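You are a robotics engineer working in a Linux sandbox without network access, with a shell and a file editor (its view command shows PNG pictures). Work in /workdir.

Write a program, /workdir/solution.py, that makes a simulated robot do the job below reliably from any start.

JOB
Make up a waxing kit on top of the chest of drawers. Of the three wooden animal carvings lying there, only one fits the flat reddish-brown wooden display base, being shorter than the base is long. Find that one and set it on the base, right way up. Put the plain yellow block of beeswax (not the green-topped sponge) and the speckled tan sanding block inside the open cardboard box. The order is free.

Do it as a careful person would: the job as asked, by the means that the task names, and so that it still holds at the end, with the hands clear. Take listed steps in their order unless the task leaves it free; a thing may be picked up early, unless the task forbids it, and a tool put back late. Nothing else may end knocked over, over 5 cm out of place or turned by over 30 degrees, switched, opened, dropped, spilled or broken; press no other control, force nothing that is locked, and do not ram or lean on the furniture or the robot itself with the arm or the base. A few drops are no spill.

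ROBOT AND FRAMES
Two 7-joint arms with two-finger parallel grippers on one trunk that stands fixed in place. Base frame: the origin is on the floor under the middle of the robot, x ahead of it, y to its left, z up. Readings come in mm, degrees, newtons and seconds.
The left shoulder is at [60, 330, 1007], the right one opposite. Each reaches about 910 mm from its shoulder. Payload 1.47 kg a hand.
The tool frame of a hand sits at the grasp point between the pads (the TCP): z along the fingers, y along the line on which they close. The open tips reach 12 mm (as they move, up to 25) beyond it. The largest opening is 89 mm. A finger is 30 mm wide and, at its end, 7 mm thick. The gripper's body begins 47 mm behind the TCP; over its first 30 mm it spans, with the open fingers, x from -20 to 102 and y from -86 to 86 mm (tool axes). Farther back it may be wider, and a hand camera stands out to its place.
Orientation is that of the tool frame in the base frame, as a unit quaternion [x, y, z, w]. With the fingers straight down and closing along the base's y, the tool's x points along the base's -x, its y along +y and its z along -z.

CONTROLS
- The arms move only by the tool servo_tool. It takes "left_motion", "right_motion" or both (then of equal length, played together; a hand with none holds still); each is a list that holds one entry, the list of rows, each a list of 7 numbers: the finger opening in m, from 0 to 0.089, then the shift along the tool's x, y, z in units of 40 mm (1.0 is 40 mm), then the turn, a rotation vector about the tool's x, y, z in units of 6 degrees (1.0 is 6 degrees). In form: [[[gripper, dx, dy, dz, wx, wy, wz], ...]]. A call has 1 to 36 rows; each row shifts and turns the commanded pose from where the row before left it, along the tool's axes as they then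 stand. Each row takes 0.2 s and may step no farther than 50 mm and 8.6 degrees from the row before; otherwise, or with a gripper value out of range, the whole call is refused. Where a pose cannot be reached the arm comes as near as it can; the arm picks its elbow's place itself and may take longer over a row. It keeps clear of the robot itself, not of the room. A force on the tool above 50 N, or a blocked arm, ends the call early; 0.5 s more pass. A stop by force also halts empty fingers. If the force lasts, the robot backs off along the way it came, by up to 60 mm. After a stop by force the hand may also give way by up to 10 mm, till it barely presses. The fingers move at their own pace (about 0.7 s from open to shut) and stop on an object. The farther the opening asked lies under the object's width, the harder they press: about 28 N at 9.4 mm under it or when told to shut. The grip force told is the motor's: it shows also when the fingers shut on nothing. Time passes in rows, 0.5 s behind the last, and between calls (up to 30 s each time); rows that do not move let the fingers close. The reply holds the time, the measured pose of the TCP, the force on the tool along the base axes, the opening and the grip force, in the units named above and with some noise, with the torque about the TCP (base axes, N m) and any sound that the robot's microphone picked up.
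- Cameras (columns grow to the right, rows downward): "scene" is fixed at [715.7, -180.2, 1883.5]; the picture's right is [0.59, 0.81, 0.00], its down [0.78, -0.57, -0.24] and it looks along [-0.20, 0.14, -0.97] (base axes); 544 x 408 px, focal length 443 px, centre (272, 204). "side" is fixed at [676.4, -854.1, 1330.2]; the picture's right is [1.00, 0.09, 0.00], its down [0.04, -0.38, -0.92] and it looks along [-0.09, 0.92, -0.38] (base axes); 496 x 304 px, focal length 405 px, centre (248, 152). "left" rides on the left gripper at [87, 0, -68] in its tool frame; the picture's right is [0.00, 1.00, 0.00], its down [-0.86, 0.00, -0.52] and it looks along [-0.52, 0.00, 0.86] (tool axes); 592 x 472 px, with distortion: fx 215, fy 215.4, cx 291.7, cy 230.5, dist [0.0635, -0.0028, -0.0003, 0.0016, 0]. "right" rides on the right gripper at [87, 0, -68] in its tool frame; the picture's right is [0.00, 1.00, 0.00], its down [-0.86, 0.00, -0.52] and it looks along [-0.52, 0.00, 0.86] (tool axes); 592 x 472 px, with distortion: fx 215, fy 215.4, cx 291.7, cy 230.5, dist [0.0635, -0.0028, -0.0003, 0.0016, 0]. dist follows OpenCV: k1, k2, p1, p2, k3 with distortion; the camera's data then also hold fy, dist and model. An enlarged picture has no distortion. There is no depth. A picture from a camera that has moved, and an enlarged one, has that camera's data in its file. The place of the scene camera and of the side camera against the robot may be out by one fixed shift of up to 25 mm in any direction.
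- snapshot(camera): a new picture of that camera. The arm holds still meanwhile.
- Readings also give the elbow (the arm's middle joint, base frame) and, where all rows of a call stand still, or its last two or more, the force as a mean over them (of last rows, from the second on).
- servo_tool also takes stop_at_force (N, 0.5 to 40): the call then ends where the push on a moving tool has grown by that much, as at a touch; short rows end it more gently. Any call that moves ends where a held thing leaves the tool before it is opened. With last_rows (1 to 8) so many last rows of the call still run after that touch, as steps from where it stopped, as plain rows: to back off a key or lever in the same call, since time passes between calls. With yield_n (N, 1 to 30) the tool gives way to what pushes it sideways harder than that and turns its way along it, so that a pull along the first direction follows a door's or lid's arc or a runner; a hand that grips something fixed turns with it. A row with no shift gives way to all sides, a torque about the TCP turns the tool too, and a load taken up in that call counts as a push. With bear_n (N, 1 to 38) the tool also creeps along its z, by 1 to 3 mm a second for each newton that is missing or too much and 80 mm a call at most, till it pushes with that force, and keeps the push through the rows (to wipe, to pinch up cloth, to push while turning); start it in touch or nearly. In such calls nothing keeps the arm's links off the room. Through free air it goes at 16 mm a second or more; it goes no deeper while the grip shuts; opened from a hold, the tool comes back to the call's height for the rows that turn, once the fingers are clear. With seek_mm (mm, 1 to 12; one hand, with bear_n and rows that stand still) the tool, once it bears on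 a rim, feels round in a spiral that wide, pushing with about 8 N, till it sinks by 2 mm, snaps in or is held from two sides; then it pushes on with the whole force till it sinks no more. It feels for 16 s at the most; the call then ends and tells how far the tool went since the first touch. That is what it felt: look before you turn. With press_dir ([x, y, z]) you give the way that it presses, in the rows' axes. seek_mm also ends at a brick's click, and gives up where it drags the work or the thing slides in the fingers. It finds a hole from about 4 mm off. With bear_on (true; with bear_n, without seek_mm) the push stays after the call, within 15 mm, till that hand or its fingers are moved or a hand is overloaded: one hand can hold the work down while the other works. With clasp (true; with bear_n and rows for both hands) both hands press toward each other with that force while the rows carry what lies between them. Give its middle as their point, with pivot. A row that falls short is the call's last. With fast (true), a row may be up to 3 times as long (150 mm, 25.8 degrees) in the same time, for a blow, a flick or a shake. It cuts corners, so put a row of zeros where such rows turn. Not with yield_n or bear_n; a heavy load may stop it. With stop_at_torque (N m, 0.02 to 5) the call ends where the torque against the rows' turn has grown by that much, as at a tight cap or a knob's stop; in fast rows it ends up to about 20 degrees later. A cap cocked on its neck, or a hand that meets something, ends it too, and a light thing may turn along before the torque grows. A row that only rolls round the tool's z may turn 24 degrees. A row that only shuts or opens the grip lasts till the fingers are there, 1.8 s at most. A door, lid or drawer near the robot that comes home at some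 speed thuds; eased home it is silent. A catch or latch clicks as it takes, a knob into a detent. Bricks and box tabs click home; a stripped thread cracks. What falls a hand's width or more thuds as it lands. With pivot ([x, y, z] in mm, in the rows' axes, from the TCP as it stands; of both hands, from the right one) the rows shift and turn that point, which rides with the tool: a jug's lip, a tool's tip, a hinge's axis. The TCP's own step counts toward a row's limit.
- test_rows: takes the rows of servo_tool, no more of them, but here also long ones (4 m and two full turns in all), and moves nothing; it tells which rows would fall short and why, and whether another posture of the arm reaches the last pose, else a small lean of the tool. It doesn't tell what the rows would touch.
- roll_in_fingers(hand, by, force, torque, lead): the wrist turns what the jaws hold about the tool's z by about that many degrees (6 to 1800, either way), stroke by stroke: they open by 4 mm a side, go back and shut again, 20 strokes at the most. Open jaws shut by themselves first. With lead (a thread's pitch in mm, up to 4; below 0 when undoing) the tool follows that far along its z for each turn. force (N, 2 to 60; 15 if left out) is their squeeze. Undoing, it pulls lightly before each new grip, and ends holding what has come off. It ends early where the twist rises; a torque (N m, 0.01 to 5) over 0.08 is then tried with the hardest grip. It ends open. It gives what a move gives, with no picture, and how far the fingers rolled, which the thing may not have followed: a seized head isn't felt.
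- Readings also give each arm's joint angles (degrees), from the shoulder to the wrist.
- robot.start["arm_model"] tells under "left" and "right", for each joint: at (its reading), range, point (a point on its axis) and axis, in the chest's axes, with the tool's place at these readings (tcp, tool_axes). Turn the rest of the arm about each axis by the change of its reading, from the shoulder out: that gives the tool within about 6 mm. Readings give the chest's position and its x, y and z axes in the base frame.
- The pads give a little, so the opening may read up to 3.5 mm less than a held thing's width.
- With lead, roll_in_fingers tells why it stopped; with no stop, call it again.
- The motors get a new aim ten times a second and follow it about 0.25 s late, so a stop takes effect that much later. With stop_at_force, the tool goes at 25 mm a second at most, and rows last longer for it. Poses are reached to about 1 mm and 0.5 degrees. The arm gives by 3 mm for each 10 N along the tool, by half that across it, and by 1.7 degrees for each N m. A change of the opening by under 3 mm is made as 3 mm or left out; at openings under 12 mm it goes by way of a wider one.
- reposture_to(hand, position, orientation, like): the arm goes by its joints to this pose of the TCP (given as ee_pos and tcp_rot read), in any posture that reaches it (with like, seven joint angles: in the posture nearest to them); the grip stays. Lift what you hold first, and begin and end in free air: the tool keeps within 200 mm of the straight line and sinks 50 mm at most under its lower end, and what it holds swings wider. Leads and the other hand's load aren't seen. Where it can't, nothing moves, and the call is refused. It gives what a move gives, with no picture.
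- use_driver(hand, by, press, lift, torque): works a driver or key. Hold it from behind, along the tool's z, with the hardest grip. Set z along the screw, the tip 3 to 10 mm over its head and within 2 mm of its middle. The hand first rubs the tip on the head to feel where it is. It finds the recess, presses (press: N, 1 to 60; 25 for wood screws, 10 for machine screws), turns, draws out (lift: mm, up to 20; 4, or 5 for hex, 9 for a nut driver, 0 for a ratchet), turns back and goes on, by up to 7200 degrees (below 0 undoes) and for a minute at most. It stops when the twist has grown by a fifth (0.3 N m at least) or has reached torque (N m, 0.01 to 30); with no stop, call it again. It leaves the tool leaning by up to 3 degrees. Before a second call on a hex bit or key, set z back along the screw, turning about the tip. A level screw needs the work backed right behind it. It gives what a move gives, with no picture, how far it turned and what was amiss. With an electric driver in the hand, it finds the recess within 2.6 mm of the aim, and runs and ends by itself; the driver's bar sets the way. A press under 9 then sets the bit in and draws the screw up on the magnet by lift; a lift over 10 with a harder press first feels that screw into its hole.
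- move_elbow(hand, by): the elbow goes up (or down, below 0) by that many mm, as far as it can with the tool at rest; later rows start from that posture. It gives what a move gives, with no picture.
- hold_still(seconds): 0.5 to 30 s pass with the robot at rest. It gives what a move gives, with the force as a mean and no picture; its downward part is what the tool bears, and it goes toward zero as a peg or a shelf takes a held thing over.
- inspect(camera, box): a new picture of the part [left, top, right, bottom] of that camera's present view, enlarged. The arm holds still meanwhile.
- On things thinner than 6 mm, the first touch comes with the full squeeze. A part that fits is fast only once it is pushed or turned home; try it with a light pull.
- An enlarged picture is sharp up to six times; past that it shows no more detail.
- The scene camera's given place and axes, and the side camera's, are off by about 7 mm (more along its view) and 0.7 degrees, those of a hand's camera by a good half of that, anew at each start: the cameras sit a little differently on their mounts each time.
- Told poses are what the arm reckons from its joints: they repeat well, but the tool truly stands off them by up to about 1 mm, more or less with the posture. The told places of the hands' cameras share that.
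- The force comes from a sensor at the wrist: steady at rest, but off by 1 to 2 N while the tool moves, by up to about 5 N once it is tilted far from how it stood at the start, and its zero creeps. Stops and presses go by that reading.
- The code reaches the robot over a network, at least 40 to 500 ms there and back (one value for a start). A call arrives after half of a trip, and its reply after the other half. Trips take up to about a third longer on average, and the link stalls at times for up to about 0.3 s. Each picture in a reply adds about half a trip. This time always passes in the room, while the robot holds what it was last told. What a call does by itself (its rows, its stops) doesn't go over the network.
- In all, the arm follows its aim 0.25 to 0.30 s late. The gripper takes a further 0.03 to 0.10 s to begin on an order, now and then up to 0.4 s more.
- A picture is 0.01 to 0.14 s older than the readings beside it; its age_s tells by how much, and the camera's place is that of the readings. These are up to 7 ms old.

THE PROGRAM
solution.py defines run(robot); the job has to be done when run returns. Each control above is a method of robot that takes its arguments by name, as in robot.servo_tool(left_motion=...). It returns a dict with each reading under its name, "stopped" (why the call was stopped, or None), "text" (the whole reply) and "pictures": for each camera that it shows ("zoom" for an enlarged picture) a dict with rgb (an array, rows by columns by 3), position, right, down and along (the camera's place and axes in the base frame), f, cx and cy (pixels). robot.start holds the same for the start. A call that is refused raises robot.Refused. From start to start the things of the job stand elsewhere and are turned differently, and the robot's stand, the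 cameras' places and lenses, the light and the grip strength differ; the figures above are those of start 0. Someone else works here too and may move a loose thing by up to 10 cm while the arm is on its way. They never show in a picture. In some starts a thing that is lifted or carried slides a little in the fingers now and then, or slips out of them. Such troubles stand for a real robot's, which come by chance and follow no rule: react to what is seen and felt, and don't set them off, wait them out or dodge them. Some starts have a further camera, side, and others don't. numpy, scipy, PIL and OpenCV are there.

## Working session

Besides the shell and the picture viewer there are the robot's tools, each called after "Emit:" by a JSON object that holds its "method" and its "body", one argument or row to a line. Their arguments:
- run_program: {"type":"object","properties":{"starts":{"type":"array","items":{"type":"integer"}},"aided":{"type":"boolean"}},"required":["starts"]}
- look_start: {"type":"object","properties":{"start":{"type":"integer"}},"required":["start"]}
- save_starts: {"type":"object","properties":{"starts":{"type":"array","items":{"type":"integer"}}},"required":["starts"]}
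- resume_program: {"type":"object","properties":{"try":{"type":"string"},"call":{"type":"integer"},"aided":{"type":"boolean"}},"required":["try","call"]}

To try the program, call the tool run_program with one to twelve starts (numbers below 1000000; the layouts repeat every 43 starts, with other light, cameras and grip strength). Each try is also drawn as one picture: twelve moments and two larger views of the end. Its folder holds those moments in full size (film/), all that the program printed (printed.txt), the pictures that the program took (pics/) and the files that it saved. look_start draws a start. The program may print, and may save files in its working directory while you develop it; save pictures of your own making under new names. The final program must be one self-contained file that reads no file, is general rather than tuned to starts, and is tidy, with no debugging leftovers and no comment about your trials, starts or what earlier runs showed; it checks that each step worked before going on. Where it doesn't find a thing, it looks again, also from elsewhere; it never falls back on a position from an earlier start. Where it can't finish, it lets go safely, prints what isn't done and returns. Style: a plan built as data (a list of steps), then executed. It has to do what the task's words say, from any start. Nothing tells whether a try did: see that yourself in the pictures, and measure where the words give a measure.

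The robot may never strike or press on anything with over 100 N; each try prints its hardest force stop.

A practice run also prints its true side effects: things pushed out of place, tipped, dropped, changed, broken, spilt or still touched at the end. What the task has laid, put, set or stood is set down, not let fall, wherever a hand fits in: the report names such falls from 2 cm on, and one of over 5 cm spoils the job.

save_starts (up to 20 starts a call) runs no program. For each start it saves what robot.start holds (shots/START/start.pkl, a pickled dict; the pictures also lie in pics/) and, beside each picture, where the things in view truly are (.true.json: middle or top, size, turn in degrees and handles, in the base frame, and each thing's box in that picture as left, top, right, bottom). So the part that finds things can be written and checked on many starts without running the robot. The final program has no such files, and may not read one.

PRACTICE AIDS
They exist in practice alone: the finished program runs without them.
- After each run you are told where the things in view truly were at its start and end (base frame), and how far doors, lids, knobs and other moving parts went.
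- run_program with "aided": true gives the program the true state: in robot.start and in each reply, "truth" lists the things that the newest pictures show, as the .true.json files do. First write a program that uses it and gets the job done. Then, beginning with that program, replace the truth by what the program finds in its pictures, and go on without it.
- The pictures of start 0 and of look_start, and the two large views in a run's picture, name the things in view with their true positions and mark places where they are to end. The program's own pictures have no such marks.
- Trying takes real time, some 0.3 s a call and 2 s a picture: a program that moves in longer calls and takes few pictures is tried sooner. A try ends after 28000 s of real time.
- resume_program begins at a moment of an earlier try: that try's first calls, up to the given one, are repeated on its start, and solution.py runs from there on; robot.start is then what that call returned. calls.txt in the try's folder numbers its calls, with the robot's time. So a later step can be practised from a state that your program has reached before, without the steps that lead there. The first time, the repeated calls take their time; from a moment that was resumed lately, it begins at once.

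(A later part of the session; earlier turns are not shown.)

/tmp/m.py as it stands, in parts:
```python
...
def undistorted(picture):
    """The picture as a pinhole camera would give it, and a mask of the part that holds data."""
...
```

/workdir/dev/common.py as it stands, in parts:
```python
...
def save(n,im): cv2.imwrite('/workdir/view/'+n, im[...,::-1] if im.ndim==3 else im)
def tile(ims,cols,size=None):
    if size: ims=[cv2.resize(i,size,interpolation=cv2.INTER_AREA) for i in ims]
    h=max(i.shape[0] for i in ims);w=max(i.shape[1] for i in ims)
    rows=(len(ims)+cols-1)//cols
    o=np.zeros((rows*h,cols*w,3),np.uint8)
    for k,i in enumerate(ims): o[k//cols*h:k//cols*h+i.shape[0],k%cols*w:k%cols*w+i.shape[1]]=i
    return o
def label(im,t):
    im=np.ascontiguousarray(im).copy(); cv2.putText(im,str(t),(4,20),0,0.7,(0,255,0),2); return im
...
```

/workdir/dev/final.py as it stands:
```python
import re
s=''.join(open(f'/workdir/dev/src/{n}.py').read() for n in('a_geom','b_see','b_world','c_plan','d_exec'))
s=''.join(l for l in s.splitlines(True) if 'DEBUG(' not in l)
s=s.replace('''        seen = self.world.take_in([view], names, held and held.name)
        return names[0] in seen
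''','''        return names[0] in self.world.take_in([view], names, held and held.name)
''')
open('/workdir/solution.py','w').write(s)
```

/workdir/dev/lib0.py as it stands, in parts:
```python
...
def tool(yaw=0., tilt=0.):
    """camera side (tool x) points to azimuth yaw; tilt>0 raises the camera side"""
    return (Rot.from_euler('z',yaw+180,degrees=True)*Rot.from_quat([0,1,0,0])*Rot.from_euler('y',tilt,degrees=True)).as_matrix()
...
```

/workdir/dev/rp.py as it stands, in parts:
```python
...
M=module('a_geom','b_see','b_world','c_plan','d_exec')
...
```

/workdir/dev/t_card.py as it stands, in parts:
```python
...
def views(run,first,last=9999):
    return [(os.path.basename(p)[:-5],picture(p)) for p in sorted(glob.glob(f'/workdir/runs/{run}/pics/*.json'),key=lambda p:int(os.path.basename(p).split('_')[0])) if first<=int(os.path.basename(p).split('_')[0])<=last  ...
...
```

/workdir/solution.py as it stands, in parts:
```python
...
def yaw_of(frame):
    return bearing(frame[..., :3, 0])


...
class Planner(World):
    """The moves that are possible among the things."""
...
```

View /workdir/view/g.png

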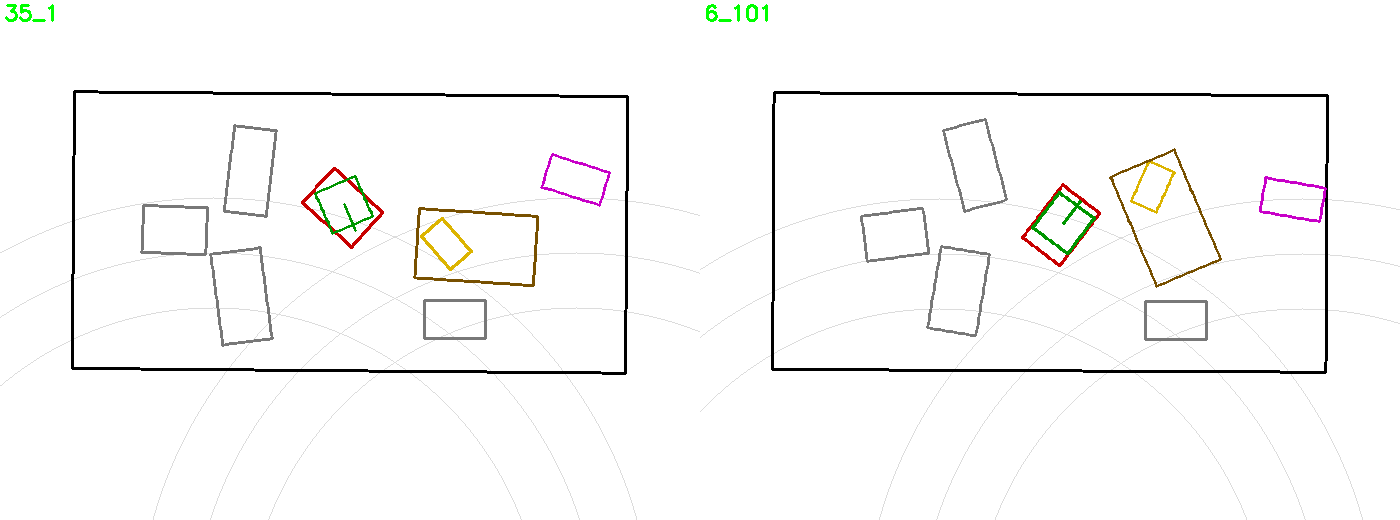

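```bash
cd /workdir/dev; python final.py; cd ..; python -m py_compile solution.py; awk 'length>120' solution.py; grep -n -i -E "debug|trial|truth|pickle" solution.py; cp solution.py dev/final_v9.py; diff dev/final_v8.py solution.py
```

```text
24c24
< OBSTACLE_HEIGHT = 48.0
---
> OBSTACLE_HEIGHT, OBSTACLE_MARGIN = 48.0, 5.0
176c176
<     shape: np.ndarray = None                   # a carving's outline, in its own frame
---
>     shape: np.ndarray = None                   # a carving's or an obstacle's outline, in its own frame
191a192
>         """The cuboids that it fills: slices of an obstacle's outline, or a box's walls and flaps."""
192a194,198
>         if self.name == 'obstacle':
>             slices = np.array_split(self.shape[np.argsort(self.shape[:, 0]), :2], 8)
>             spans = [(points.min(0) - OBSTACLE_MARGIN, points.max(0) + OBSTACLE_MARGIN) for points in slices]
>             return [(self.at @ pose(*(low + high) / 2, half[2]), np.r_[(high - low) / 2, half[2]])
>                     for low, high in spans]
595c601,602
<         return replace(thing, size=tuple(np.add(thing.size, (10, 10, 0))))
---
>         shape = apply(np.linalg.inv(thing.at), np.c_[outline, np.full(len(outline), TOP)])
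>         return replace(thing, size=tuple(thing.size + np.multiply((2, 2, 0), OBSTACLE_MARGIN)), shape=shape)
779c786
<         box, block = self['box'], Thing(name, pose(), SIZES[name])
---
>         box, sizes = self['box'], dict.fromkeys([*(known.size for known in self.present(name)), SIZES[name]])
782,784c789,792
<         poses = poses[(np.abs(block.foot(poses)[..., :2]) < np.array(box.size[:2]) / 2 + 3).all((1, 2))]
<         for height in (0, 27) if sought else (0,):
<             at, score = view.trace(block.rims(0)[1], box.at @ pose(z=height) @ poses, AGAINST_CARD[name])
---
>         for size, height in product(sizes, (0, 27) if sought else (0,)):
>             block = Thing(name, pose(), size)
>             inside = (np.abs(block.foot(poses)[..., :2]) < np.array(box.size[:2]) / 2 + 3).all((1, 2))
>             at, score = view.trace(block.rims(0)[1], box.at @ pose(z=height) @ poses[inside], AGAINST_CARD[name])
860a869
> SQUEEZES = ((16, 4), (9, 1), (9, -3))          # spare opening and margin, for ever tighter places round the carving
870c879
< def carving_grasp(hand, carving, turn, tilt, skew):
---
> def carving_grasp(hand, carving, turn, tilt, skew, spare):
877c886
<     grasp = take_across(hand, carving, turn + skew, tilt, ahead, depth, spare=16)
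---
>     grasp = take_across(hand, carving, turn + skew, tilt, ahead, depth, spare=spare)
905c914
<         if slack(grasp.hand, tools).min() < 2 * margin or lowest < TOP + 1.5:
---
>         if slack(grasp.hand, tools).min() < 2 * max(margin, 2) or lowest < TOP + 1.5:
937,938c946,947
<         for skews in ((0,), (10, -10), (18, -18), (26, -26)):
<             grasps = [carving_grasp(hand, carving, turn, tilt, skew)
---
>         for (spare, margin), skews in product(SQUEEZES, ((0,), (10, -10), (18, -18), (26, -26))):
>             grasps = [carving_grasp(hand, carving, turn, tilt, skew, spare)
940c949
<             grasps = [grasp for grasp in grasps if round_carving.has_room(grasp, carving.at)]
---
>             grasps = [grasp for grasp in grasps if round_carving.has_room(grasp, carving.at, margin)]
944c953
<                         and round_base.has_room(grasp, place, margin=6)):
---
>                         and round_base.has_room(grasp, place, margin + 2)):
```

Emit:
{"method": "run_program", "body": {
  "starts": [17205,17469]
}}

```text
start 17205: the program ran to its end; ended at 315 s after 151 calls; force stops 0; side effects: none; picture: runs/045_start17205/film.png
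truly, at the start (base frame, mm): wooden turtle carving middle [555.0, 176.0, 872.0], turned -156.0 degrees; sanded display base middle [697.0, 145.0, 870.0], turned -104.0 degrees; beeswax block middle [607.0, -203.0, 872.0], turned -92.0 degrees; small mailer box top [882.0, -60.0, 863.0], turned 76.0 degrees; sanding block middle [714.0, -327.0, 875.0], turned -24.0 degrees; turtle price label middle [572.0, -60.0, 861.0], turned -90.0 degrees; whale price label middle [604.0, -60.0, 861.0], turned -90.0 degrees; pasteboard of price labels middle [588.0, -85.0, 861.0], turned 0.0 degrees; dolphin price label middle [572.0, -110.0, 861.0], turned -90.0 degrees; shark price label middle [604.0, -110.0, 861.0], turned -90.0 degrees; wooden stock whale carving middle [630.0, 305.0, 879.0], turned 0.0 degrees
truly, at the end (base frame, mm): wooden turtle carving middle [702.0, 144.0, 892.0], turned 166.0 degrees; sanded display base middle [697.0, 145.0, 870.0], turned -104.0 degrees; beeswax block middle [897.0, -2.0, 876.0], turned -151.0 degrees; small mailer box top [878.0, -59.0, 863.0], turned 76.0 degrees; sanding block middle [869.0, -97.0, 879.0], turned 36.0 degrees
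truly, parts that move: small mailer box back long flap turns from 0 (shut) to 110 (open) degrees: 100 at the start, 100 to 100.1 on the way, 100.1 at the end; small mailer box first short flap turns from 0 (shut) to 110 (open) degrees: 98 at the start, 98 to 101.1 on the way, 101.1 at the end; small mailer box second short flap turns from 0 (shut) to 110 (open) degrees: 102 at the start, 102 to 102.5 on the way, 102.5 at the end; small mailer box front long flap turns from 0 (shut) to 110 (open) degrees: 104 at the start, 104 to 104.1 on the way, 104.1 at the end; top chest drawer slides from 0 (shut) to 393 (open) mm: 0 at the start, 0 to 0 on the way, 0 at the end
The waxing kit is made up.

start 17469: the program ran to its end; ended at 431 s after 231 calls; force stops 0; side effects: none; picture: runs/045_start17469/film.png
truly, at the start (base frame, mm): wooden turtle carving middle [552.0, 157.0, 872.0], turned 143.0 degrees; sanded display base middle [704.0, 170.0, 870.0], turned 151.0 degrees; beeswax block middle [592.0, -319.0, 872.0], turned 158.0 degrees; small mailer box top [777.0, -57.0, 863.0], turned 66.0 degrees; sanding block middle [806.0, -372.0, 875.0], turned -133.0 degrees; turtle price label middle [572.0, 11.0, 861.0], turned -90.0 degrees; dolphin price label middle [572.0, -39.0, 861.0], turned -90.0 degrees; pasteboard of price labels middle [588.0, -14.0, 861.0], turned 0.0 degrees; whale price label middle [604.0, 11.0, 861.0], turned -90.0 degrees; small mailer box back long flap middle [713.0, -28.0, 973.0], turned to 100.0 degrees (shut 0.0, open 110.0); shark price label middle [604.0, -39.0, 861.0], turned -90.0 degrees; small mailer box first short flap middle [730.0, -161.0, 969.0], turned to 98.0 degrees (shut 0.0,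 open 110.0)
truly, at the end (base frame, mm): wooden turtle carving middle [702.0, 169.0, 892.0], turned -113.0 degrees; sanded display base middle [704.0, 170.0, 870.0], turned 151.0 degrees; beeswax block middle [806.0, -5.0, 876.0], turned -161.0 degrees; small mailer box top [776.0, -58.0, 863.0], turned 66.0 degrees; sanding block middle [760.0, -96.0, 879.0], turned -155.0 degrees
truly, parts that move: small mailer box back long flap turns from 0 (shut) to 110 (open) degrees: 100 at the start, 100 to 101.3 on the way, 101.1 at the end; small mailer box first short flap turns from 0 (shut) to 110 (open) degrees: 98 at the start, 98 to 98 on the way, 98 at the end; small mailer box second short flap turns from 0 (shut) to 110 (open) degrees: 102 at the start, 102 to 102.1 on the way, 102.1 at the end; small mailer box front long flap turns from 0 (shut) to 110 (open) degrees: 104 at the start, 103.9 to 104 on the way, 104 at the end; top chest drawer slides from 0 (shut) to 393 (open) mm: 0 at the start, 0 to 0 on the way, 0 at the end
Trying to put the sanding block in the box: the sanding block slipped out of the fingers.
Trying to put the beeswax in the box: the beeswax slipped out of the fingers.
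Trying to put the beeswax in the box: the beeswax slipped out of the fingers.
Trying to put the beeswax in the box: the beeswax is not where it was.
Trying to put the beeswax in the box: the beeswax slipped out of the fingers.
The waxing kit is made up.
```

```bash
cd /workdir/dev; cat build.sh; cat src/z_resume.py; cat src/r1.py; sed -n 26,40p ../runs/044_start17205/calls.txt | tr '\n' ';'; echo; sed -n 105,150p ../runs/044_start17469/calls.txt | tr '\n' ';'
```

```text
cd /workdir/dev/src; cat a_geom.py b_see.py b_world.py c_plan.py d_exec.py z_log.py > /workdir/solution.py; python -m py_compile /workdir/solution.py && wc -l /workdir/solution.py

_run2 = run
World.mounted = lambda self: True
World.missing = lambda self: [n for n in WORDS if n not in self.things and n != 'carving']
_init = Job.__init__
def init(self, robot):
    _init(self, robot); self.home = pose(827, -81, TOP, 23)
Job.__init__ = init
def run(robot):
    robot.start['pictures'] = {h: robot.snapshot(camera=h)['pictures'][h] for h in ('left', 'right')}
    _run2(robot)

def DEBUG(*a): print(*a)
def camera_mount(p, w): return None
def run(robot):
    arm = Arm(robot, 'right'); arm.order = 0
    print(robot.start['text'])
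    print(slack('right', arm.at), posture(robot.start['arm_model']['right'], np.array(robot.start['chest position']), arm.at) if 'arm_model' in robot.start else None)
26 52.6 s servo_tool;27 54.0 s servo_tool;28 55.4 s servo_tool;29 58.4 s reposture_to;30 59.7 s hold_still;31 60.0 s snapshot;32 62.0 s reposture_to;33 63.3 s hold_still;34 63.6 s snapshot;35 66.0 s reposture_to;36 67.3 s hold_still;37 67.6 s snapshot;38 70.4 s reposture_to;39 71.7 s hold_still;40 72.0 s snapshot;
105 201.6 s servo_tool;106 203.6 s servo_tool;107 205.2 s servo_tool;108 206.3 s servo_tool;109 208.7 s reposture_to;110 209.9 s hold_still;111 210.2 s snapshot;112 213.5 s reposture_to;113 214.7 s hold_still;114 214.9 s snapshot;115 217.4 s reposture_to;116 218.7 s hold_still;117 218.9 s snapshot;118 225.3 s servo_tool;119 226.5 s hold_still;120 226.8 s snapshot;121 231.2 s servo_tool;122 232.6 s servo_tool;123 234.5 s servo_tool;124 237.6 s servo_tool;125 239.7 s servo_tool;126 241.8 s servo_tool;127 243.8 s servo_tool;128 244.9 s servo_tool;129 246.7 s servo_tool;130 248.3 s servo_tool;131 249.7 s servo_tool;132 250.9 s reposture_to;133 252.1 s hold_still;134 252.3 s snapshot;135 255.3 s servo_tool;136 256.6 s hold_still;137 256.8 s snapshot;138 260.5 s servo_tool;139 261.9 s servo_tool;140 263.6 s servo_tool;141 268.6 s servo_tool;142 269.8 s hold_still;143 270.1 s snapshot;144 272.5 s servo_tool;145 278.0 s servo_tool;146 280.5 s servo_tool;147 282.6 s servo_tool;148 284.9 s servo_tool;149 286.0 s servo_tool;150 289.4 s servo_tool;
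```

```bash
cd /workdir/dev; cp final_v9.py ../solution.py; cat >> ../solution.py <<'E'


_run2 = run
def run(robot):
    robot.start['pictures'] = {h: robot.snapshot(camera=h)['pictures'][h] for h in ('left', 'right')}
    _mounting = Planner.mounting
    def mounting(self, tries):
        g, p = _mounting(self, tries)
        print('grasp', g.hand, round(g.opening - g.width), round(yaw_of(g.tool)), round(np.degrees(np.arccos(-g.tool[2, 2]))))
        return g, p
    Planner.mounting = mounting
    _run2(robot)
E
```

```text
(no output)
```

Emit:
{"method": "resume_program", "body": {
  "try": "044_start17205",
  "call": 29
}}

```text
start 17205: the program ran to its end; ended at 379 s after 152 calls; force stops 0; side effects: none; picture: runs/046_start17205/film.png
truly, at the start (base frame, mm): wooden turtle carving middle [555.0, 176.0, 872.0], turned -156.0 degrees; sanded display base middle [697.0, 145.0, 870.0], turned -104.0 degrees; beeswax block middle [607.0, -203.0, 872.0], turned -92.0 degrees; small mailer box top [882.0, -60.0, 863.0], turned 76.0 degrees; sanding block middle [714.0, -327.0, 875.0], turned -24.0 degrees; turtle price label middle [572.0, -60.0, 861.0], turned -90.0 degrees; whale price label middle [604.0, -60.0, 861.0], turned -90.0 degrees; pasteboard of price labels middle [588.0, -85.0, 861.0], turned 0.0 degrees; dolphin price label middle [572.0, -110.0, 861.0], turned -90.0 degrees; shark price label middle [604.0, -110.0, 861.0], turned -90.0 degrees; wooden stock whale carving middle [630.0, 305.0, 879.0], turned 0.0 degrees
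truly, at the end (base frame, mm): wooden turtle carving middle [703.0, 143.0, 892.0], turned 167.0 degrees; sanded display base middle [697.0, 145.0, 870.0], turned -104.0 degrees; beeswax block middle [899.0, -3.0, 876.0], turned -151.0 degrees; small mailer box top [881.0, -61.0, 863.0], turned 76.0 degrees; sanding block middle [873.0, -99.0, 879.0], turned 36.0 degrees
truly, parts that move: small mailer box back long flap turns from 0 (shut) to 110 (open) degrees: 100 at the start, 100 to 100.1 on the way, 100.1 at the end; small mailer box first short flap turns from 0 (shut) to 110 (open) degrees: 98 at the start, 98 to 101.3 on the way, 100.4 at the end; small mailer box second short flap turns from 0 (shut) to 110 (open) degrees: 102 at the start, 102 to 102.3 on the way, 102.3 at the end; small mailer box front long flap turns from 0 (shut) to 110 (open) degrees: 104 at the start, 104 to 104.5 on the way, 104.5 at the end; top chest drawer slides from 0 (shut) to 393 (open) mm: 0 at the start, 0 to 0 on the way, 0 at the end
grasp left 16 -170 45
The waxing kit is made up.
```

Emit:
{"method": "resume_program", "body": {
  "try": "044_start17469",
  "call": 132
}}

```text
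start 17469: the program ran to its end; ended at 2617 s after 1588 calls; force stops 0; side effects: mailer was pushed out of place; picture: runs/047_start17469/film.png
truly, at the start (base frame, mm): wooden turtle carving middle [552.0, 157.0, 872.0], turned 143.0 degrees; sanded display base middle [704.0, 170.0, 870.0], turned 151.0 degrees; beeswax block middle [592.0, -319.0, 872.0], turned 158.0 degrees; small mailer box top [777.0, -57.0, 863.0], turned 66.0 degrees; sanding block middle [806.0, -372.0, 875.0], turned -133.0 degrees; turtle price label middle [572.0, 11.0, 861.0], turned -90.0 degrees; dolphin price label middle [572.0, -39.0, 861.0], turned -90.0 degrees; pasteboard of price labels middle [588.0, -14.0, 861.0], turned 0.0 degrees; whale price label middle [604.0, 11.0, 861.0], turned -90.0 degrees; small mailer box back long flap middle [713.0, -28.0, 973.0], turned to 100.0 degrees (shut 0.0, open 110.0); shark price label middle [604.0, -39.0, 861.0], turned -90.0 degrees; small mailer box first short flap middle [730.0, -161.0, 969.0], turned to 98.0 degrees (shut 0.0, open 110.0)
truly, at the end (base frame, mm): wooden turtle carving middle [705.0, 169.0, 892.0], turned -118.0 degrees; sanded display base middle [704.0, 170.0, 870.0], turned 151.0 degrees; beeswax block middle [757.0, -27.0, 876.0], turned -161.0 degrees; small mailer box top [728.0, -80.0, 863.0], turned 65.0 degrees; sanding block middle [713.0, -116.0, 895.0], turned -154.0 degrees
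truly, parts that move: small mailer box back long flap turns from 0 (shut) to 110 (open) degrees: 100 at the start, 100 to 101.2 on the way, 100.9 at the end; small mailer box first short flap turns from 0 (shut) to 110 (open) degrees: 98 at the start, 98 to 98 on the way, 98 at the end; small mailer box second short flap turns from 0 (shut) to 110 (open) degrees: 102 at the start, 102 to 102 on the way, 102 at the end; small mailer box front long flap turns from 0 (shut) to 110 (open) degrees: 104 at the start, 104 to 104.1 on the way, 104.1 at the end; top chest drawer slides from 0 (shut) to 393 (open) mm: 0 at the start, 0 to 0 on the way, 0 at the end
s not found.
Trying to set the carving that fits on the display base: the short carving was not found.
Trying to set the carving that fits on the display base: the short carving was not found.
Trying to set the carving that fits on the display base: the short carving was not found.
Trying to set the carving that fits on the display base: the short carving was not found.
Trying to set the carving that fits on the display base: the short carving was not found.
Trying to set the carving that fits on the display base: the short carving was not found.
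Trying to set the carving that fits on the display base: the short carving was not found.
Trying to set the carving that fits on the display base: the short carving was not found.
Trying to set the carving that fits on the display base: the short carving was not found.
Trying to set the carving that fits on the display base: the short carving was not found.
Trying to set the carving that fits on the display base: the short carving was not found.
Trying to set the carving that fits on the display base: the short carving was not found.
Trying to set the carving that fits on the display base: the short carving was not found.
Trying to set the carving that fits on the display base: the short carving was not found.
Trying to set the carving that fits on the display base: the short carving was not found.
Trying to set the carving that fits on the display base: the short carving was not found.
Trying to set the carving that fits on the display base: the short carving was not found.
Trying to set the carving that fits on the display base: the short carving was not found.
Trying to set the carving that fits on the display base: the short carving was not found.
Trying to set the carving that fits on the display base: the short carving was not found.
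Trying to set the carving that fits on the display base: the short carving was not found.
Trying to set the carving that fits on the display base: the short carving was not found.
Trying to set the carving that fits on the display base: the short carving was not found.
Trying to set the carving that fits on the display base: the short carving was not found.
Trying to set the carving that fits on the display base: the short carving was not found.
Trying to set the carving that fits on the display base: the short carving was not found.
Trying to set the carving that fits on the display base: the short carving was not found.
Not done: set the carving that fits on the display base.
```

```bash
cd /workdir; cp dev/final_v9.py solution.py
```

```text
(no output)
```

```bash
cd /workdir; cmp solution.py dev/final_v9.py && echo same; sort runs/047_start17469/printed.txt | uniq -c; ls runs/046_start17205/pics/*.png | head -18 | xargs -n1 basename | tr '\n' ' '
```

```text
same
      1 Not done: set the carving that fits on the display base.
     40 Trying to set the carving that fits on the display base: the short carving was not found.
039_left.png 040_right.png 046_scene.png 049_left.png 053_left.png 058_right.png 063_left.png 067_left.png 071_left.png 078_left.png 090_left.png 095_right.png 099_right.png 102_right.png 106_right.png 121_right.png 125_right.png 136_right.png 
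```

View /workdir/runs/046_start17205/film.png

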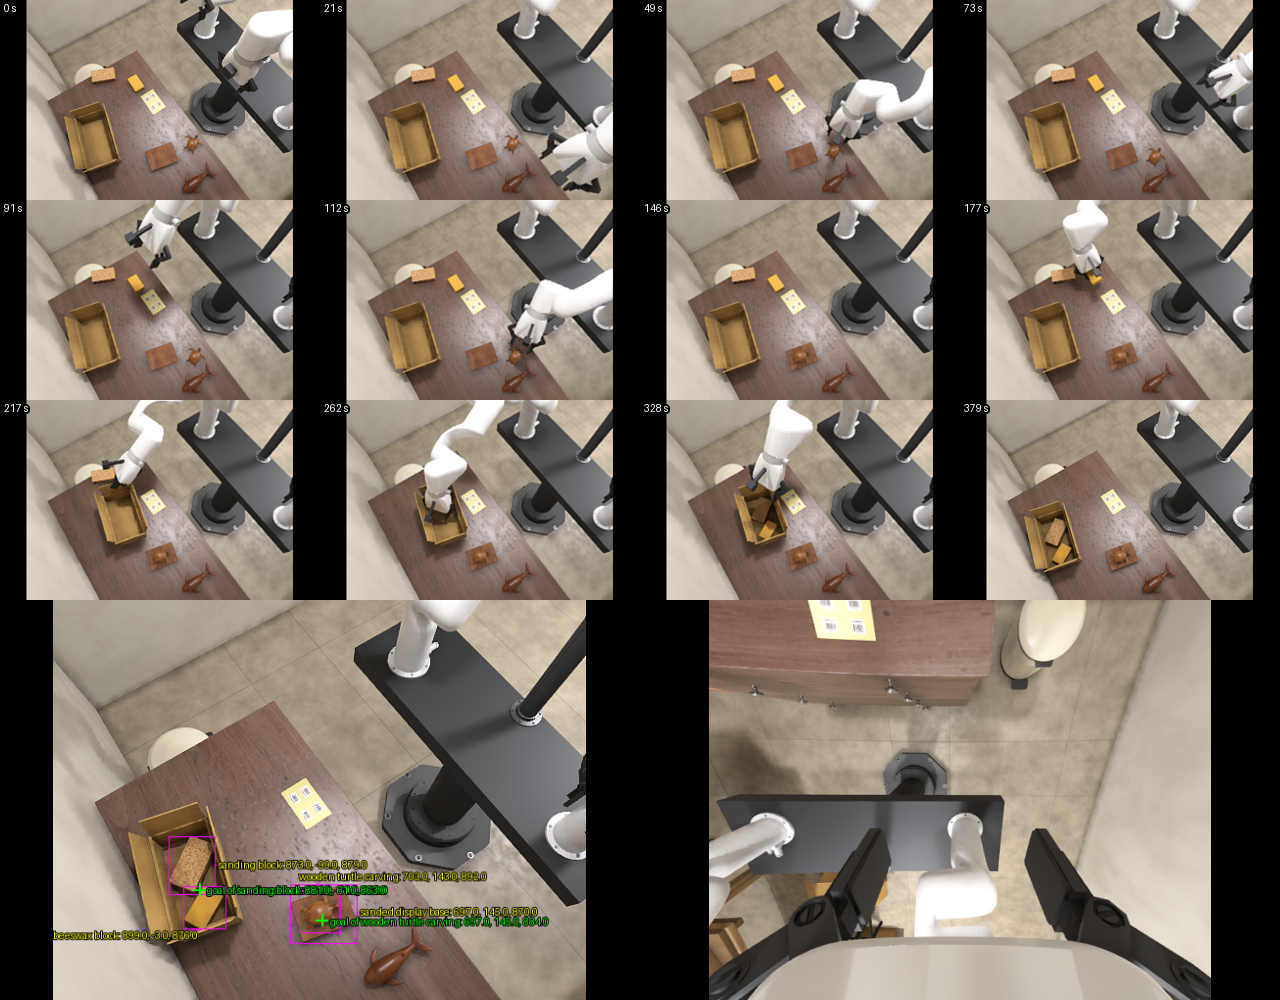

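Emit:
{"method": "run_program", "body": {
  "starts": [20011,20141,20271,20401,20531,20661,20791,20921,21051,21181,21311,21441]
}}

```text
start 20011: the program ran to its end; ended at 304 s after 150 calls; force stops 0; side effects: none; picture: runs/048_start20011/film.png
truly, at the start (base frame, mm): wooden turtle carving middle [541.0, 116.0, 872.0], turned 123.0 degrees; sanded display base middle [729.0, 149.0, 870.0], turned 117.0 degrees; beeswax block middle [571.0, -389.0, 872.0], turned -152.0 degrees; small mailer box top [811.0, -95.0, 863.0], turned 134.0 degrees; sanding block middle [803.0, -284.0, 875.0], turned -25.0 degrees; turtle price label middle [572.0, -36.0, 861.0], turned -90.0 degrees; dolphin price label middle [572.0, -86.0, 861.0], turned -90.0 degrees; pasteboard of price labels middle [588.0, -61.0, 861.0], turned 0.0 degrees; whale price label middle [604.0, -36.0, 861.0], turned -90.0 degrees; small mailer box second short flap middle [730.0, -11.0, 968.0], turned to 102.0 degrees (shut 0.0, open 110.0); shark price label middle [604.0, -86.0, 861.0], turned -90.0 degrees
truly, at the end (base frame, mm): wooden turtle carving middle [732.0, 151.0, 892.0], turned -153.0 degrees; sanded display base middle [729.0, 149.0, 870.0], turned 117.0 degrees; beeswax block middle [854.0, -136.0, 876.0], turned -179.0 degrees; small mailer box top [809.0, -97.0, 863.0], turned 133.0 degrees; sanding block middle [784.0, -67.0, 879.0], turned 174.0 degrees
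truly, parts that move: small mailer box second short flap turns from 0 (shut) to 110 (open) degrees: 102 at the start, 100.6 to 102 on the way, 101.9 at the end; small mailer box back long flap turns from 0 (shut) to 110 (open) degrees: 100 at the start, 100 to 100.3 on the way, 100.3 at the end; small mailer box front long flap turns from 0 (shut) to 110 (open) degrees: 104 at the start, 104 to 104.7 on the way, 104.7 at the end; small mailer box first short flap turns from 0 (shut) to 110 (open) degrees: 98 at the start, 98 to 98.9 on the way, 98.8 at the end; top chest drawer slides from 0 (shut) to 393 (open) mm: 0 at the start, 0 to 0 on the way, 0 at the end; second chest drawer slides from 0 (shut) to 393 (open) mm: 0 at the start, 0 to 0 on the way, 0 at the end
The waxing kit is made up.

start 20141: the program ran to its end; ended at 333 s after 152 calls; force stops 0; side effects: none; picture: runs/048_start20141/film.png
truly, at the start (base frame, mm): wooden turtle carving middle [629.0, 251.0, 872.0], turned -101.0 degrees; sanded display base middle [813.0, 231.0, 870.0], turned 156.0 degrees; beeswax block middle [574.0, -233.0, 872.0], turned 145.0 degrees; small mailer box top [869.0, 19.0, 863.0], turned -131.0 degrees; sanding block middle [558.0, -365.0, 875.0], turned 169.0 degrees; turtle price label middle [572.0, 47.0, 861.0], turned -90.0 degrees; pasteboard of price labels middle [588.0, 22.0, 861.0], turned 0.0 degrees; whale price label middle [604.0, 47.0, 861.0], turned -90.0 degrees; dolphin price label middle [572.0, -3.0, 861.0], turned -90.0 degrees
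truly, at the end (base frame, mm): wooden turtle carving middle [812.0, 230.0, 892.0], turned 55.0 degrees; sanded display base middle [813.0, 231.0, 870.0], turned 156.0 degrees; beeswax block middle [912.0, 59.0, 876.0], turned -178.0 degrees; small mailer box top [869.0, 20.0, 863.0], turned -131.0 degrees; sanding block middle [843.0, -12.0, 879.0], turned -171.0 degrees
truly, parts that move: small mailer box front long flap turns from 0 (shut) to 110 (open) degrees: 104 at the start, 100.3 to 104 on the way, 100.3 at the end; small mailer box second short flap turns from 0 (shut) to 110 (open) degrees: 102 at the start, 102 to 102.1 on the way, 102.1 at the end; small mailer box back long flap turns from 0 (shut) to 110 (open) degrees: 100 at the start, 100 to 103.3 on the way, 103.3 at the end; small mailer box first short flap turns from 0 (shut) to 110 (open) degrees: 98 at the start, 98 to 98.6 on the way, 98.6 at the end; top chest drawer slides from 0 (shut) to 393 (open) mm: 0 at the start, 0 to 0 on the way, 0 at the end
Trying to put the sanding block in the box: the fingers closed to 0 mm on the sanding block.
The waxing kit is made up.

start 20271: the program ran to its end; ended at 405 s after 209 calls; force stops 0; side effects: none; picture: runs/048_start20271/film.png
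truly, at the start (base frame, mm): wooden turtle carving middle [688.0, 197.0, 872.0], turned -28.0 degrees; sanded display base middle [858.0, 180.0, 870.0], turned -110.0 degrees; beeswax block middle [783.0, 21.0, 872.0], turned 38.0 degrees; small mailer box top [892.0, -232.0, 863.0], turned -111.0 degrees; sanding block middle [643.0, -268.0, 875.0], turned 7.0 degrees; dolphin price label middle [652.0, -45.0, 861.0], turned -90.0 degrees
truly, at the end (base frame, mm): wooden turtle carving middle [857.0, 181.0, 892.0], turned -23.0 degrees; sanded display base middle [858.0, 180.0, 870.0], turned -110.0 degrees; beeswax block middle [913.0, -178.0, 876.0], turned 23.0 degrees; small mailer box top [886.0, -232.0, 863.0], turned -111.0 degrees; sanding block middle [873.0, -269.0, 879.0], turned 30.0 degrees
truly, parts that move: small mailer box front long flap turns from 0 (shut) to 110 (open) degrees: 104 at the start, 104 to 104.1 on the way, 104.1 at the end; small mailer box first short flap turns from 0 (shut) to 110 (open) degrees: 98 at the start, 98 to 99.7 on the way, 99.7 at the end; small mailer box second short flap turns from 0 (shut) to 110 (open) degrees: 102 at the start, 100.9 to 102 on the way, 101.2 at the end; small mailer box back long flap turns from 0 (shut) to 110 (open) degrees: 100 at the start, 100 to 102 on the way, 102 at the end; top chest drawer slides from 0 (shut) to 393 (open) mm: 0 at the start, 0 to 0 on the way, 0 at the end; second chest drawer slides from 0 (shut) to 393 (open) mm: 0 at the start, 0 to 0 on the way, 0 at the end
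Trying to set the carving that fits on the display base: the short carving slipped out of the fingers.
Trying to put the beeswax in the box: the beeswax slipped out of the fingers.
The waxing kit is made up.

start 20401: the program ran to its end; ended at 305 s after 166 calls; force stops 0; side effects: none; picture: runs/048_start20401/film.png
truly, at the start (base frame, mm): wooden turtle carving middle [642.0, 143.0, 872.0], turned -121.0 degrees; sanded display base middle [792.0, 139.0, 870.0], turned -43.0 degrees; beeswax block middle [710.0, -6.0, 872.0], turned 106.0 degrees; small mailer box top [853.0, -278.0, 863.0], turned -98.0 degrees; sanding block middle [679.0, -388.0, 875.0], turned -148.0 degrees; turtle price label middle [604.0, -45.0, 861.0], turned -90.0 degrees; pasteboard of price labels middle [620.0, -70.0, 861.0], turned 0.0 degrees; whale price label middle [636.0, -45.0, 861.0], turned -90.0 degrees; dolphin price label middle [604.0, -95.0, 861.0], turned -90.0 degrees; shark price label middle [636.0, -95.0, 861.0], turned -90.0 degrees
truly, at the end (base frame, mm): wooden turtle carving middle [792.0, 138.0, 892.0], turned 46.0 degrees; sanded display base middle [792.0, 139.0, 870.0], turned -43.0 degrees; beeswax block middle [864.0, -218.0, 876.0], turned 36.0 degrees; small mailer box top [851.0, -278.0, 863.0], turned -98.0 degrees; sanding block middle [846.0, -317.0, 879.0], turned -138.0 degrees
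truly, parts that move: small mailer box front long flap turns from 0 (shut) to 110 (open) degrees: 104 at the start, 104 to 104.1 on the way, 104.1 at the end; small mailer box first short flap turns from 0 (shut) to 110 (open) degrees: 98 at the start, 98 to 100.7 on the way, 100.7 at the end; small mailer box second short flap turns from 0 (shut) to 110 (open) degrees: 102 at the start, 100.2 to 102 on the way, 100.2 at the end; small mailer box back long flap turns from 0 (shut) to 110 (open) degrees: 100 at the start, 100 to 100.1 on the way, 100.1 at the end; top chest drawer slides from 0 (shut) to 393 (open) mm: 0 at the start, 0 to 0 on the way, 0 at the end; second chest drawer slides from 0 (shut) to 393 (open) mm: 0 at the start, 0 to 0 on the way, 0 at the end
Trying to put the sanding block in the box: the beeswax slipped out of the fingers.
The waxing kit is made up.

start 20531: the program ran to its end; ended at 476 s after 261 calls; force stops 0; side effects: none; picture: runs/048_start20531/film.png
truly, at the start (base frame, mm): wooden turtle carving middle [556.0, 154.0, 872.0], turned 74.0 degrees; sanded display base middle [750.0, 152.0, 870.0], turned 10.0 degrees; beeswax block middle [633.0, -218.0, 872.0], turned -147.0 degrees; small mailer box top [834.0, -91.0, 863.0], turned 132.0 degrees; sanding block middle [741.0, -323.0, 875.0], turned -167.0 degrees; dolphin price label middle [572.0, -118.0, 861.0], turned -90.0 degrees; turtle price label middle [572.0, -68.0, 861.0], turned -90.0 degrees; pasteboard of price labels middle [588.0, -93.0, 861.0], turned 0.0 degrees; shark price label middle [604.0, -118.0, 861.0], turned -90.0 degrees; whale price label middle [604.0, -68.0, 861.0], turned -90.0 degrees; wooden stock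 whale carving middle [630.0, 297.0, 879.0], turned 0.0 degrees
truly, at the end (base frame, mm): wooden turtle carving middle [750.0, 156.0, 892.0], turned -81.0 degrees; sanded display base middle [750.0, 152.0, 870.0], turned 10.0 degrees; beeswax block middle [799.0, -42.0, 876.0], turned -96.0 degrees; small mailer box top [832.0, -89.0, 863.0], turned 132.0 degrees; sanding block middle [860.0, -115.0, 895.0], turned 92.0 degrees
truly, parts that move: small mailer box second short flap turns from 0 (shut) to 110 (open) degrees: 102 at the start, 100.6 to 102 on the way, 101.2 at the end; small mailer box back long flap turns from 0 (shut) to 110 (open) degrees: 100 at the start, 100 to 101 on the way, 100.9 at the end; small mailer box front long flap turns from 0 (shut) to 110 (open) degrees: 104 at the start, 104 to 104.1 on the way, 104.1 at the end; small mailer box first short flap turns from 0 (shut) to 110 (open) degrees: 98 at the start, 92.4 to 98 on the way, 92.4 at the end; top chest drawer slides from 0 (shut) to 393 (open) mm: 0 at the start, 0 to 0 on the way, 0 at the end
Trying to put the sanding block in the box: the sanding block slipped out of the fingers.
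Trying to put the sanding block in the box: the sanding block slipped out of the fingers.
Trying to put the sanding block in the box: the sanding block slipped out of the fingers.
Trying to put the beeswax in the box: the beeswax slipped out of the fingers.
The waxing kit is made up.

start 20661: the program ran to its end; ended at 467 s after 254 calls; force stops 0; side effects: none; picture: runs/048_start20661/film.png
truly, at the start (base frame, mm): wooden turtle carving middle [595.0, 40.0, 872.0], turned -103.0 degrees; sanded display base middle [819.0, 143.0, 870.0], turned 81.0 degrees; beeswax block middle [734.0, -139.0, 872.0], turned 128.0 degrees; small mailer box top [878.0, -145.0, 863.0], turned 99.0 degrees; sanding block middle [762.0, -381.0, 875.0], turned -89.0 degrees; dolphin price label middle [622.0, -123.0, 861.0], turned -90.0 degrees; turtle price label middle [622.0, -73.0, 861.0], turned -90.0 degrees; pasteboard of price labels middle [638.0, -98.0, 861.0], turned 0.0 degrees; shark price label middle [654.0, -123.0, 861.0], turned -90.0 degrees; whale price label middle [654.0, -73.0, 861.0], turned -90.0 degrees
truly, at the end (base frame, mm): wooden turtle carving middle [819.0, 144.0, 892.0], turned -11.0 degrees; sanded display base middle [819.0, 143.0, 870.0], turned 81.0 degrees; beeswax block middle [874.0, -86.0, 876.0], turned -128.0 degrees; small mailer box top [879.0, -146.0, 863.0], turned 99.0 degrees; sanding block middle [885.0, -185.0, 879.0], turned -121.0 degrees
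truly, parts that move: small mailer box second short flap turns from 0 (shut) to 110 (open) degrees: 102 at the start, 102 to 102.1 on the way, 102.1 at the end; small mailer box back long flap turns from 0 (shut) to 110 (open) degrees: 100 at the start, 100 to 100.6 on the way, 100.6 at the end; small mailer box first short flap turns from 0 (shut) to 110 (open) degrees: 98 at the start, 98 to 100.9 on the way, 100.8 at the end; small mailer box front long flap turns from 0 (shut) to 110 (open) degrees: 104 at the start, 104 to 104.1 on the way, 104.1 at the end; top chest drawer slides from 0 (shut) to 393 (open) mm: 0 at the start, 0 to 0 on the way, 0 at the end
Trying to set the carving that fits on the display base: the short carving slipped out of the fingers.
Trying to set the carving that fits on the display base: the short carving slipped out of the fingers.
Trying to put the sanding block in the box: the sanding block slipped out of the fingers.
Trying to put the sanding block in the box: the sanding block slipped out of the fingers.
The waxing kit is made up.

start 20791: the program ran to its end; ended at 360 s after 204 calls; force stops 0; side effects: none; picture: runs/048_start20791/film.png
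truly, at the start (base frame, mm): wooden turtle carving middle [627.0, -20.0, 872.0], turned -53.0 degrees; sanded display base middle [794.0, 88.0, 870.0], turned 59.0 degrees; beeswax block middle [747.0, -434.0, 872.0], turned 166.0 degrees; small mailer box top [836.0, -136.0, 863.0], turned -24.0 degrees; sanding block middle [724.0, -341.0, 875.0], turned 170.0 degrees; wooden stock whale carving middle [630.0, 239.0, 879.0], turned 0.0 degrees; turtle price label middle [572.0, -126.0, 861.0], turned -90.0 degrees; whale price label middle [604.0, -126.0, 861.0], turned -90.0 degrees; pasteboard of price labels middle [588.0, -151.0, 861.0], turned 0.0 degrees; small mailer box first short flap middle [732.0, -89.0, 969.0], turned to 98.0 degrees (shut 0.0, open 110.0); dolphin price label middle [572.0, -176.0, 861.0], turned -90.0 degrees
truly, at the end (base frame, mm): wooden turtle carving middle [794.0, 92.0, 892.0], turned -32.0 degrees; sanded display base middle [794.0, 90.0, 870.0], turned 58.0 degrees; beeswax block middle [886.0, -163.0, 876.0], turned -158.0 degrees; small mailer box top [832.0, -139.0, 863.0], turned -25.0 degrees; sanding block middle [798.0, -124.0, 879.0], turned -165.0 degrees
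truly, parts that move: small mailer box first short flap turns from 0 (shut) to 110 (open) degrees: 98 at the start, 98 to 101.5 on the way, 101 at the end; small mailer box back long flap turns from 0 (shut) to 110 (open) degrees: 100 at the start, 100 to 100.1 on the way, 100.1 at the end; small mailer box front long flap turns from 0 (shut) to 110 (open) degrees: 104 at the start, 104 to 104.2 on the way, 104.2 at the end; small mailer box second short flap turns from 0 (shut) to 110 (open) degrees: 102 at the start, 102 to 102.9 on the way, 102.9 at the end; top chest drawer slides from 0 (shut) to 393 (open) mm: 0 at the start, 0 to 0 on the way, 0 at the end
Trying to put the beeswax in the box: the fingers closed to 0 mm on the beeswax.
Trying to put the beeswax in the box: the beeswax slipped out of the fingers.
Trying to put the beeswax in the box: the beeswax slipped out of the fingers.
Trying to put the beeswax in the box: the beeswax slipped out of the fingers.
The waxing kit is made up.

start 20921: the program ran to its end; ended at 256 s after 134 calls; force stops 0; side effects: none; picture: runs/048_start20921/film.png
truly, at the start (base frame, mm): wooden turtle carving middle [578.0, 35.0, 872.0], turned -88.0 degrees; sanded display base middle [765.0, 119.0, 870.0], turned -7.0 degrees; beeswax block middle [755.0, -382.0, 872.0], turned 139.0 degrees; small mailer box top [787.0, -180.0, 863.0], turned -84.0 degrees; sanding block middle [606.0, -366.0, 875.0], turned -60.0 degrees; dolphin price label middle [572.0, -156.0, 861.0], turned -90.0 degrees; turtle price label middle [572.0, -106.0, 861.0], turned -90.0 degrees; pasteboard of price labels middle [588.0, -131.0, 861.0], turned 0.0 degrees; shark price label middle [604.0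, -156.0, 861.0], turned -90.0 degrees; whale price label middle [604.0, -106.0, 861.0], turned -90.0 degrees
truly, at the end (base frame, mm): wooden turtle carving middle [766.0, 120.0, 892.0], turned -85.0 degrees; sanded display base middle [765.0, 119.0, 870.0], turned -7.0 degrees; beeswax block middle [786.0, -122.0, 876.0], turned -131.0 degrees; small mailer box top [788.0, -181.0, 863.0], turned -83.0 degrees; sanding block middle [794.0, -220.0, 879.0], turned 57.0 degrees
truly, parts that move: small mailer box first short flap turns from 0 (shut) to 110 (open) degrees: 98 at the start, 98 to 98.5 on the way, 98.5 at the end; small mailer box front long flap turns from 0 (shut) to 110 (open) degrees: 104 at the start, 104 to 104.1 on the way, 104.1 at the end; small mailer box back long flap turns from 0 (shut) to 110 (open) degrees: 100 at the start, 100 to 101.7 on the way, 101.7 at the end; small mailer box second short flap turns from 0 (shut) to 110 (open) degrees: 102 at the start, 100.9 to 102 on the way, 101 at the end; top chest drawer slides from 0 (shut) to 393 (open) mm: 0 at the start, 0 to 0 on the way, 0 at the end; second chest drawer slides from 0 (shut) to 393 (open) mm: 0 at the start, 0 to 0 on the way, 0 at the end
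The waxing kit is made up.

start 21051: the program ran to its end; ended at 416 s after 179 calls; force stops 0; side effects: none; picture: runs/048_start21051/film.png
truly, at the start (base frame, mm): wooden turtle carving middle [591.0, 90.0, 872.0], turned -97.0 degrees; sanded display base middle [781.0, 184.0, 870.0], turned -20.0 degrees; beeswax block middle [649.0, -189.0, 872.0], turned 180.0 degrees; small mailer box top [848.0, 22.0, 863.0], turned 174.0 degrees; sanding block middle [731.0, -353.0, 875.0], turned -39.0 degrees; turtle price label middle [572.0, -25.0, 861.0], turned -90.0 degrees; whale price label middle [604.0, -25.0, 861.0], turned -90.0 degrees; pasteboard of price labels middle [588.0, -50.0, 861.0], turned 0.0 degrees; dolphin price label middle [572.0, -75.0, 861.0], turned -90.0 degrees; small mailer box second short flap middle [732.0, 34.0, 968.0], turned to 102.0 degrees (shut 0.0, open 110.0); shark price label middle [604.0, -75.0, 861.0], turned -90.0 degrees
truly, at the end (base frame, mm): wooden turtle carving middle [784.0, 179.0, 892.0], turned 93.0 degrees; sanded display base middle [781.0, 184.0, 870.0], turned -20.0 degrees; beeswax block middle [907.0, 18.0, 876.0], turned -140.0 degrees; small mailer box top [845.0, 19.0, 863.0], turned 173.0 degrees; sanding block middle [807.0, 26.0, 879.0], turned 33.0 degrees
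truly, parts that move: small mailer box second short flap turns from 0 (shut) to 110 (open) degrees: 102 at the start, 100.8 to 102 on the way, 100.8 at the end; small mailer box back long flap turns from 0 (shut) to 110 (open) degrees: 100 at the start, 100 to 100.1 on the way, 100.1 at the end; small mailer box front long flap turns from 0 (shut) to 110 (open) degrees: 104 at the start, 104 to 106 on the way, 106 at the end; small mailer box first short flap turns from 0 (shut) to 110 (open) degrees: 98 at the start, 97.8 to 101.9 on the way, 101.9 at the end; top chest drawer slides from 0 (shut) to 393 (open) mm: 0 at the start, 0 to 0 on the way, 0 at the end
Trying to set the carving that fits on the display base: the display base is not to be seen where it was.
Trying to put the beeswax in the box: the beeswax is not where it was.
The waxing kit is made up.

start 21181: the program ran to its end; ended at 255 s after 139 calls; force stops 0; side effects: none; picture: runs/048_start21181/film.png
truly, at the start (base frame, mm): wooden turtle carving middle [602.0, 181.0, 872.0], turned 134.0 degrees; sanded display base middle [730.0, 165.0, 870.0], turned 0.0 degrees; beeswax block middle [594.0, -285.0, 872.0], turned -173.0 degrees; small mailer box top [845.0, -41.0, 863.0], turned 101.0 degrees; sanding block middle [769.0, -267.0, 875.0], turned -142.0 degrees; dolphin price label middle [572.0, -100.0, 861.0], turned -90.0 degrees; turtle price label middle [572.0, -50.0, 861.0], turned -90.0 degrees; pasteboard of price labels middle [588.0, -75.0, 861.0], turned 0.0 degrees; shark price label middle [604.0, -100.0, 861.0], turned -90.0 degrees; whale price label middle [604.0, -50.0, 861.0], turned -90.0 degrees
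truly, at the end (base frame, mm): wooden turtle carving middle [730.0, 163.0, 892.0], turned 90.0 degrees; sanded display base middle [730.0, 165.0, 870.0], turned 0.0 degrees; beeswax block middle [837.0, 18.0, 876.0], turned -126.0 degrees; small mailer box top [843.0, -41.0, 863.0], turned 101.0 degrees; sanding block middle [853.0, -81.0, 879.0], turned -119.0 degrees
truly, parts that move: small mailer box back long flap turns from 0 (shut) to 110 (open) degrees: 100 at the start, 100 to 100.4 on the way, 100.4 at the end; small mailer box second short flap turns from 0 (shut) to 110 (open) degrees: 102 at the start, 101 to 102 on the way, 101.2 at the end; small mailer box front long flap turns from 0 (shut) to 110 (open) degrees: 104 at the start, 104 to 105.5 on the way, 105.5 at the end; small mailer box first short flap turns from 0 (shut) to 110 (open) degrees: 98 at the start, 98 to 98.1 on the way, 98.1 at the end; top chest drawer slides from 0 (shut) to 393 (open) mm: 0 at the start, 0 to 0 on the way, 0 at the end
The waxing kit is made up.

start 21311: the program ran to its end; ended at 288 s after 156 calls; force stops 0; side effects: none; picture: runs/048_start21311/film.png
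truly, at the start (base frame, mm): wooden turtle carving middle [565.0, 78.0, 872.0], turned -69.0 degrees; sanded display base middle [798.0, 215.0, 870.0], turned -84.0 degrees; beeswax block middle [748.0, -213.0, 872.0], turned -139.0 degrees; small mailer box top [846.0, -53.0, 863.0], turned 174.0 degrees; sanding block middle [631.0, -313.0, 875.0], turned -57.0 degrees; dolphin price label middle [572.0, -66.0, 861.0], turned -90.0 degrees; turtle price label middle [572.0, -16.0, 861.0], turned -90.0 degrees; pasteboard of price labels middle [588.0, -41.0, 861.0], turned 0.0 degrees; shark price label middle [604.0, -66.0, 861.0], turned -90.0 degrees; whale price label middle [604.0, -16.0, 861.0], turned -90.0 degrees
truly, at the end (base frame, mm): wooden turtle carving middle [797.0, 216.0, 892.0], turned 6.0 degrees; sanded display base middle [798.0, 215.0, 870.0], turned -84.0 degrees; beeswax block middle [907.0, -57.0, 876.0], turned -138.0 degrees; small mailer box top [847.0, -56.0, 863.0], turned 175.0 degrees; sanding block middle [807.0, -52.0, 879.0], turned 35.0 degrees
truly, parts that move: small mailer box second short flap turns from 0 (shut) to 110 (open) degrees: 102 at the start, 100.7 to 102 on the way, 100.7 at the end; small mailer box front long flap turns from 0 (shut) to 110 (open) degrees: 104 at the start, 104 to 104.1 on the way, 104.1 at the end; small mailer box back long flap turns from 0 (shut) to 110 (open) degrees: 100 at the start, 100 to 100.3 on the way, 100.3 at the end; small mailer box first short flap turns from 0 (shut) to 110 (open) degrees: 98 at the start, 98 to 106 on the way, 106 at the end; top chest drawer slides from 0 (shut) to 393 (open) mm: 0 at the start, 0 to 0 on the way, 0 at the end
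The waxing kit is made up.

start 21441: the program ran to its end; ended at 305 s after 166 calls; force stops 0; side effects: none; picture: runs/048_start21441/film.png
truly, at the start (base frame, mm): wooden turtle carving middle [579.0, 5.0, 872.0], turned 128.0 degrees; sanded display base middle [785.0, 81.0, 870.0], turned -140.0 degrees; beeswax block middle [747.0, -393.0, 872.0], turned 153.0 degrees; small mailer box top [854.0, -198.0, 863.0], turned -139.0 degrees; sanding block middle [559.0, -346.0, 875.0], turned 136.0 degrees; turtle price label middle [572.0, -107.0, 861.0], turned -90.0 degrees; whale price label middle [604.0, -107.0, 861.0], turned -90.0 degrees; dolphin price label middle [572.0, -157.0, 861.0], turned -90.0 degrees; pasteboard of price labels middle [588.0, -132.0, 861.0], turned 0.0 degrees
truly, at the end (base frame, mm): wooden turtle carving middle [784.0, 78.0, 892.0], turned 129.0 degrees; sanded display base middle [781.0, 78.0, 870.0], turned -140.0 degrees; beeswax block middle [904.0, -162.0, 876.0], turned 174.0 degrees; small mailer box top [855.0, -197.0, 863.0], turned -139.0 degrees; sanding block middle [826.0, -225.0, 879.0], turned -179.0 degrees
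truly, parts that move: small mailer box front long flap turns from 0 (shut) to 110 (open) degrees: 104 at the start, 100.8 to 104 on the way, 100.8 at the end; small mailer box second short flap turns from 0 (shut) to 110 (open) degrees: 102 at the start, 102 to 102.1 on the way, 102.1 at the end; small mailer box back long flap turns from 0 (shut) to 110 (open) degrees: 100 at the start, 100 to 100.5 on the way, 100.5 at the end; small mailer box first short flap turns from 0 (shut) to 110 (open) degrees: 98 at the start, 98 to 102.8 on the way, 102.8 at the end; top chest drawer slides from 0 (shut) to 393 (open) mm: 0 at the start, 0 to 0 on the way, 0 at the end
Trying to set the carving that fits on the display base: the short carving is not where it was.
Trying to put the beeswax in the box: the beeswax slipped out of the fingers.
The waxing kit is made up.
```

```bash
cd /workdir/dev; cat > t_end.py <<'E'
from t_card import *
ims=[]
for r in sorted(glob.glob(f'/workdir/runs/{sys.argv[1]}_*')):
    run=r.split('/')[-1]; V=views(run,1)[-2:]; row=[]
    for n,p in V:
        im=M.undistorted(p)[0].astype(np.uint8); row.append(im[110:330,180:400])
    ims.append(label(np.hstack(row).copy(),run[9:]))
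save('g.png',tile(ims,4))
E
python t_end.py 048
```

```text
(no output)
```

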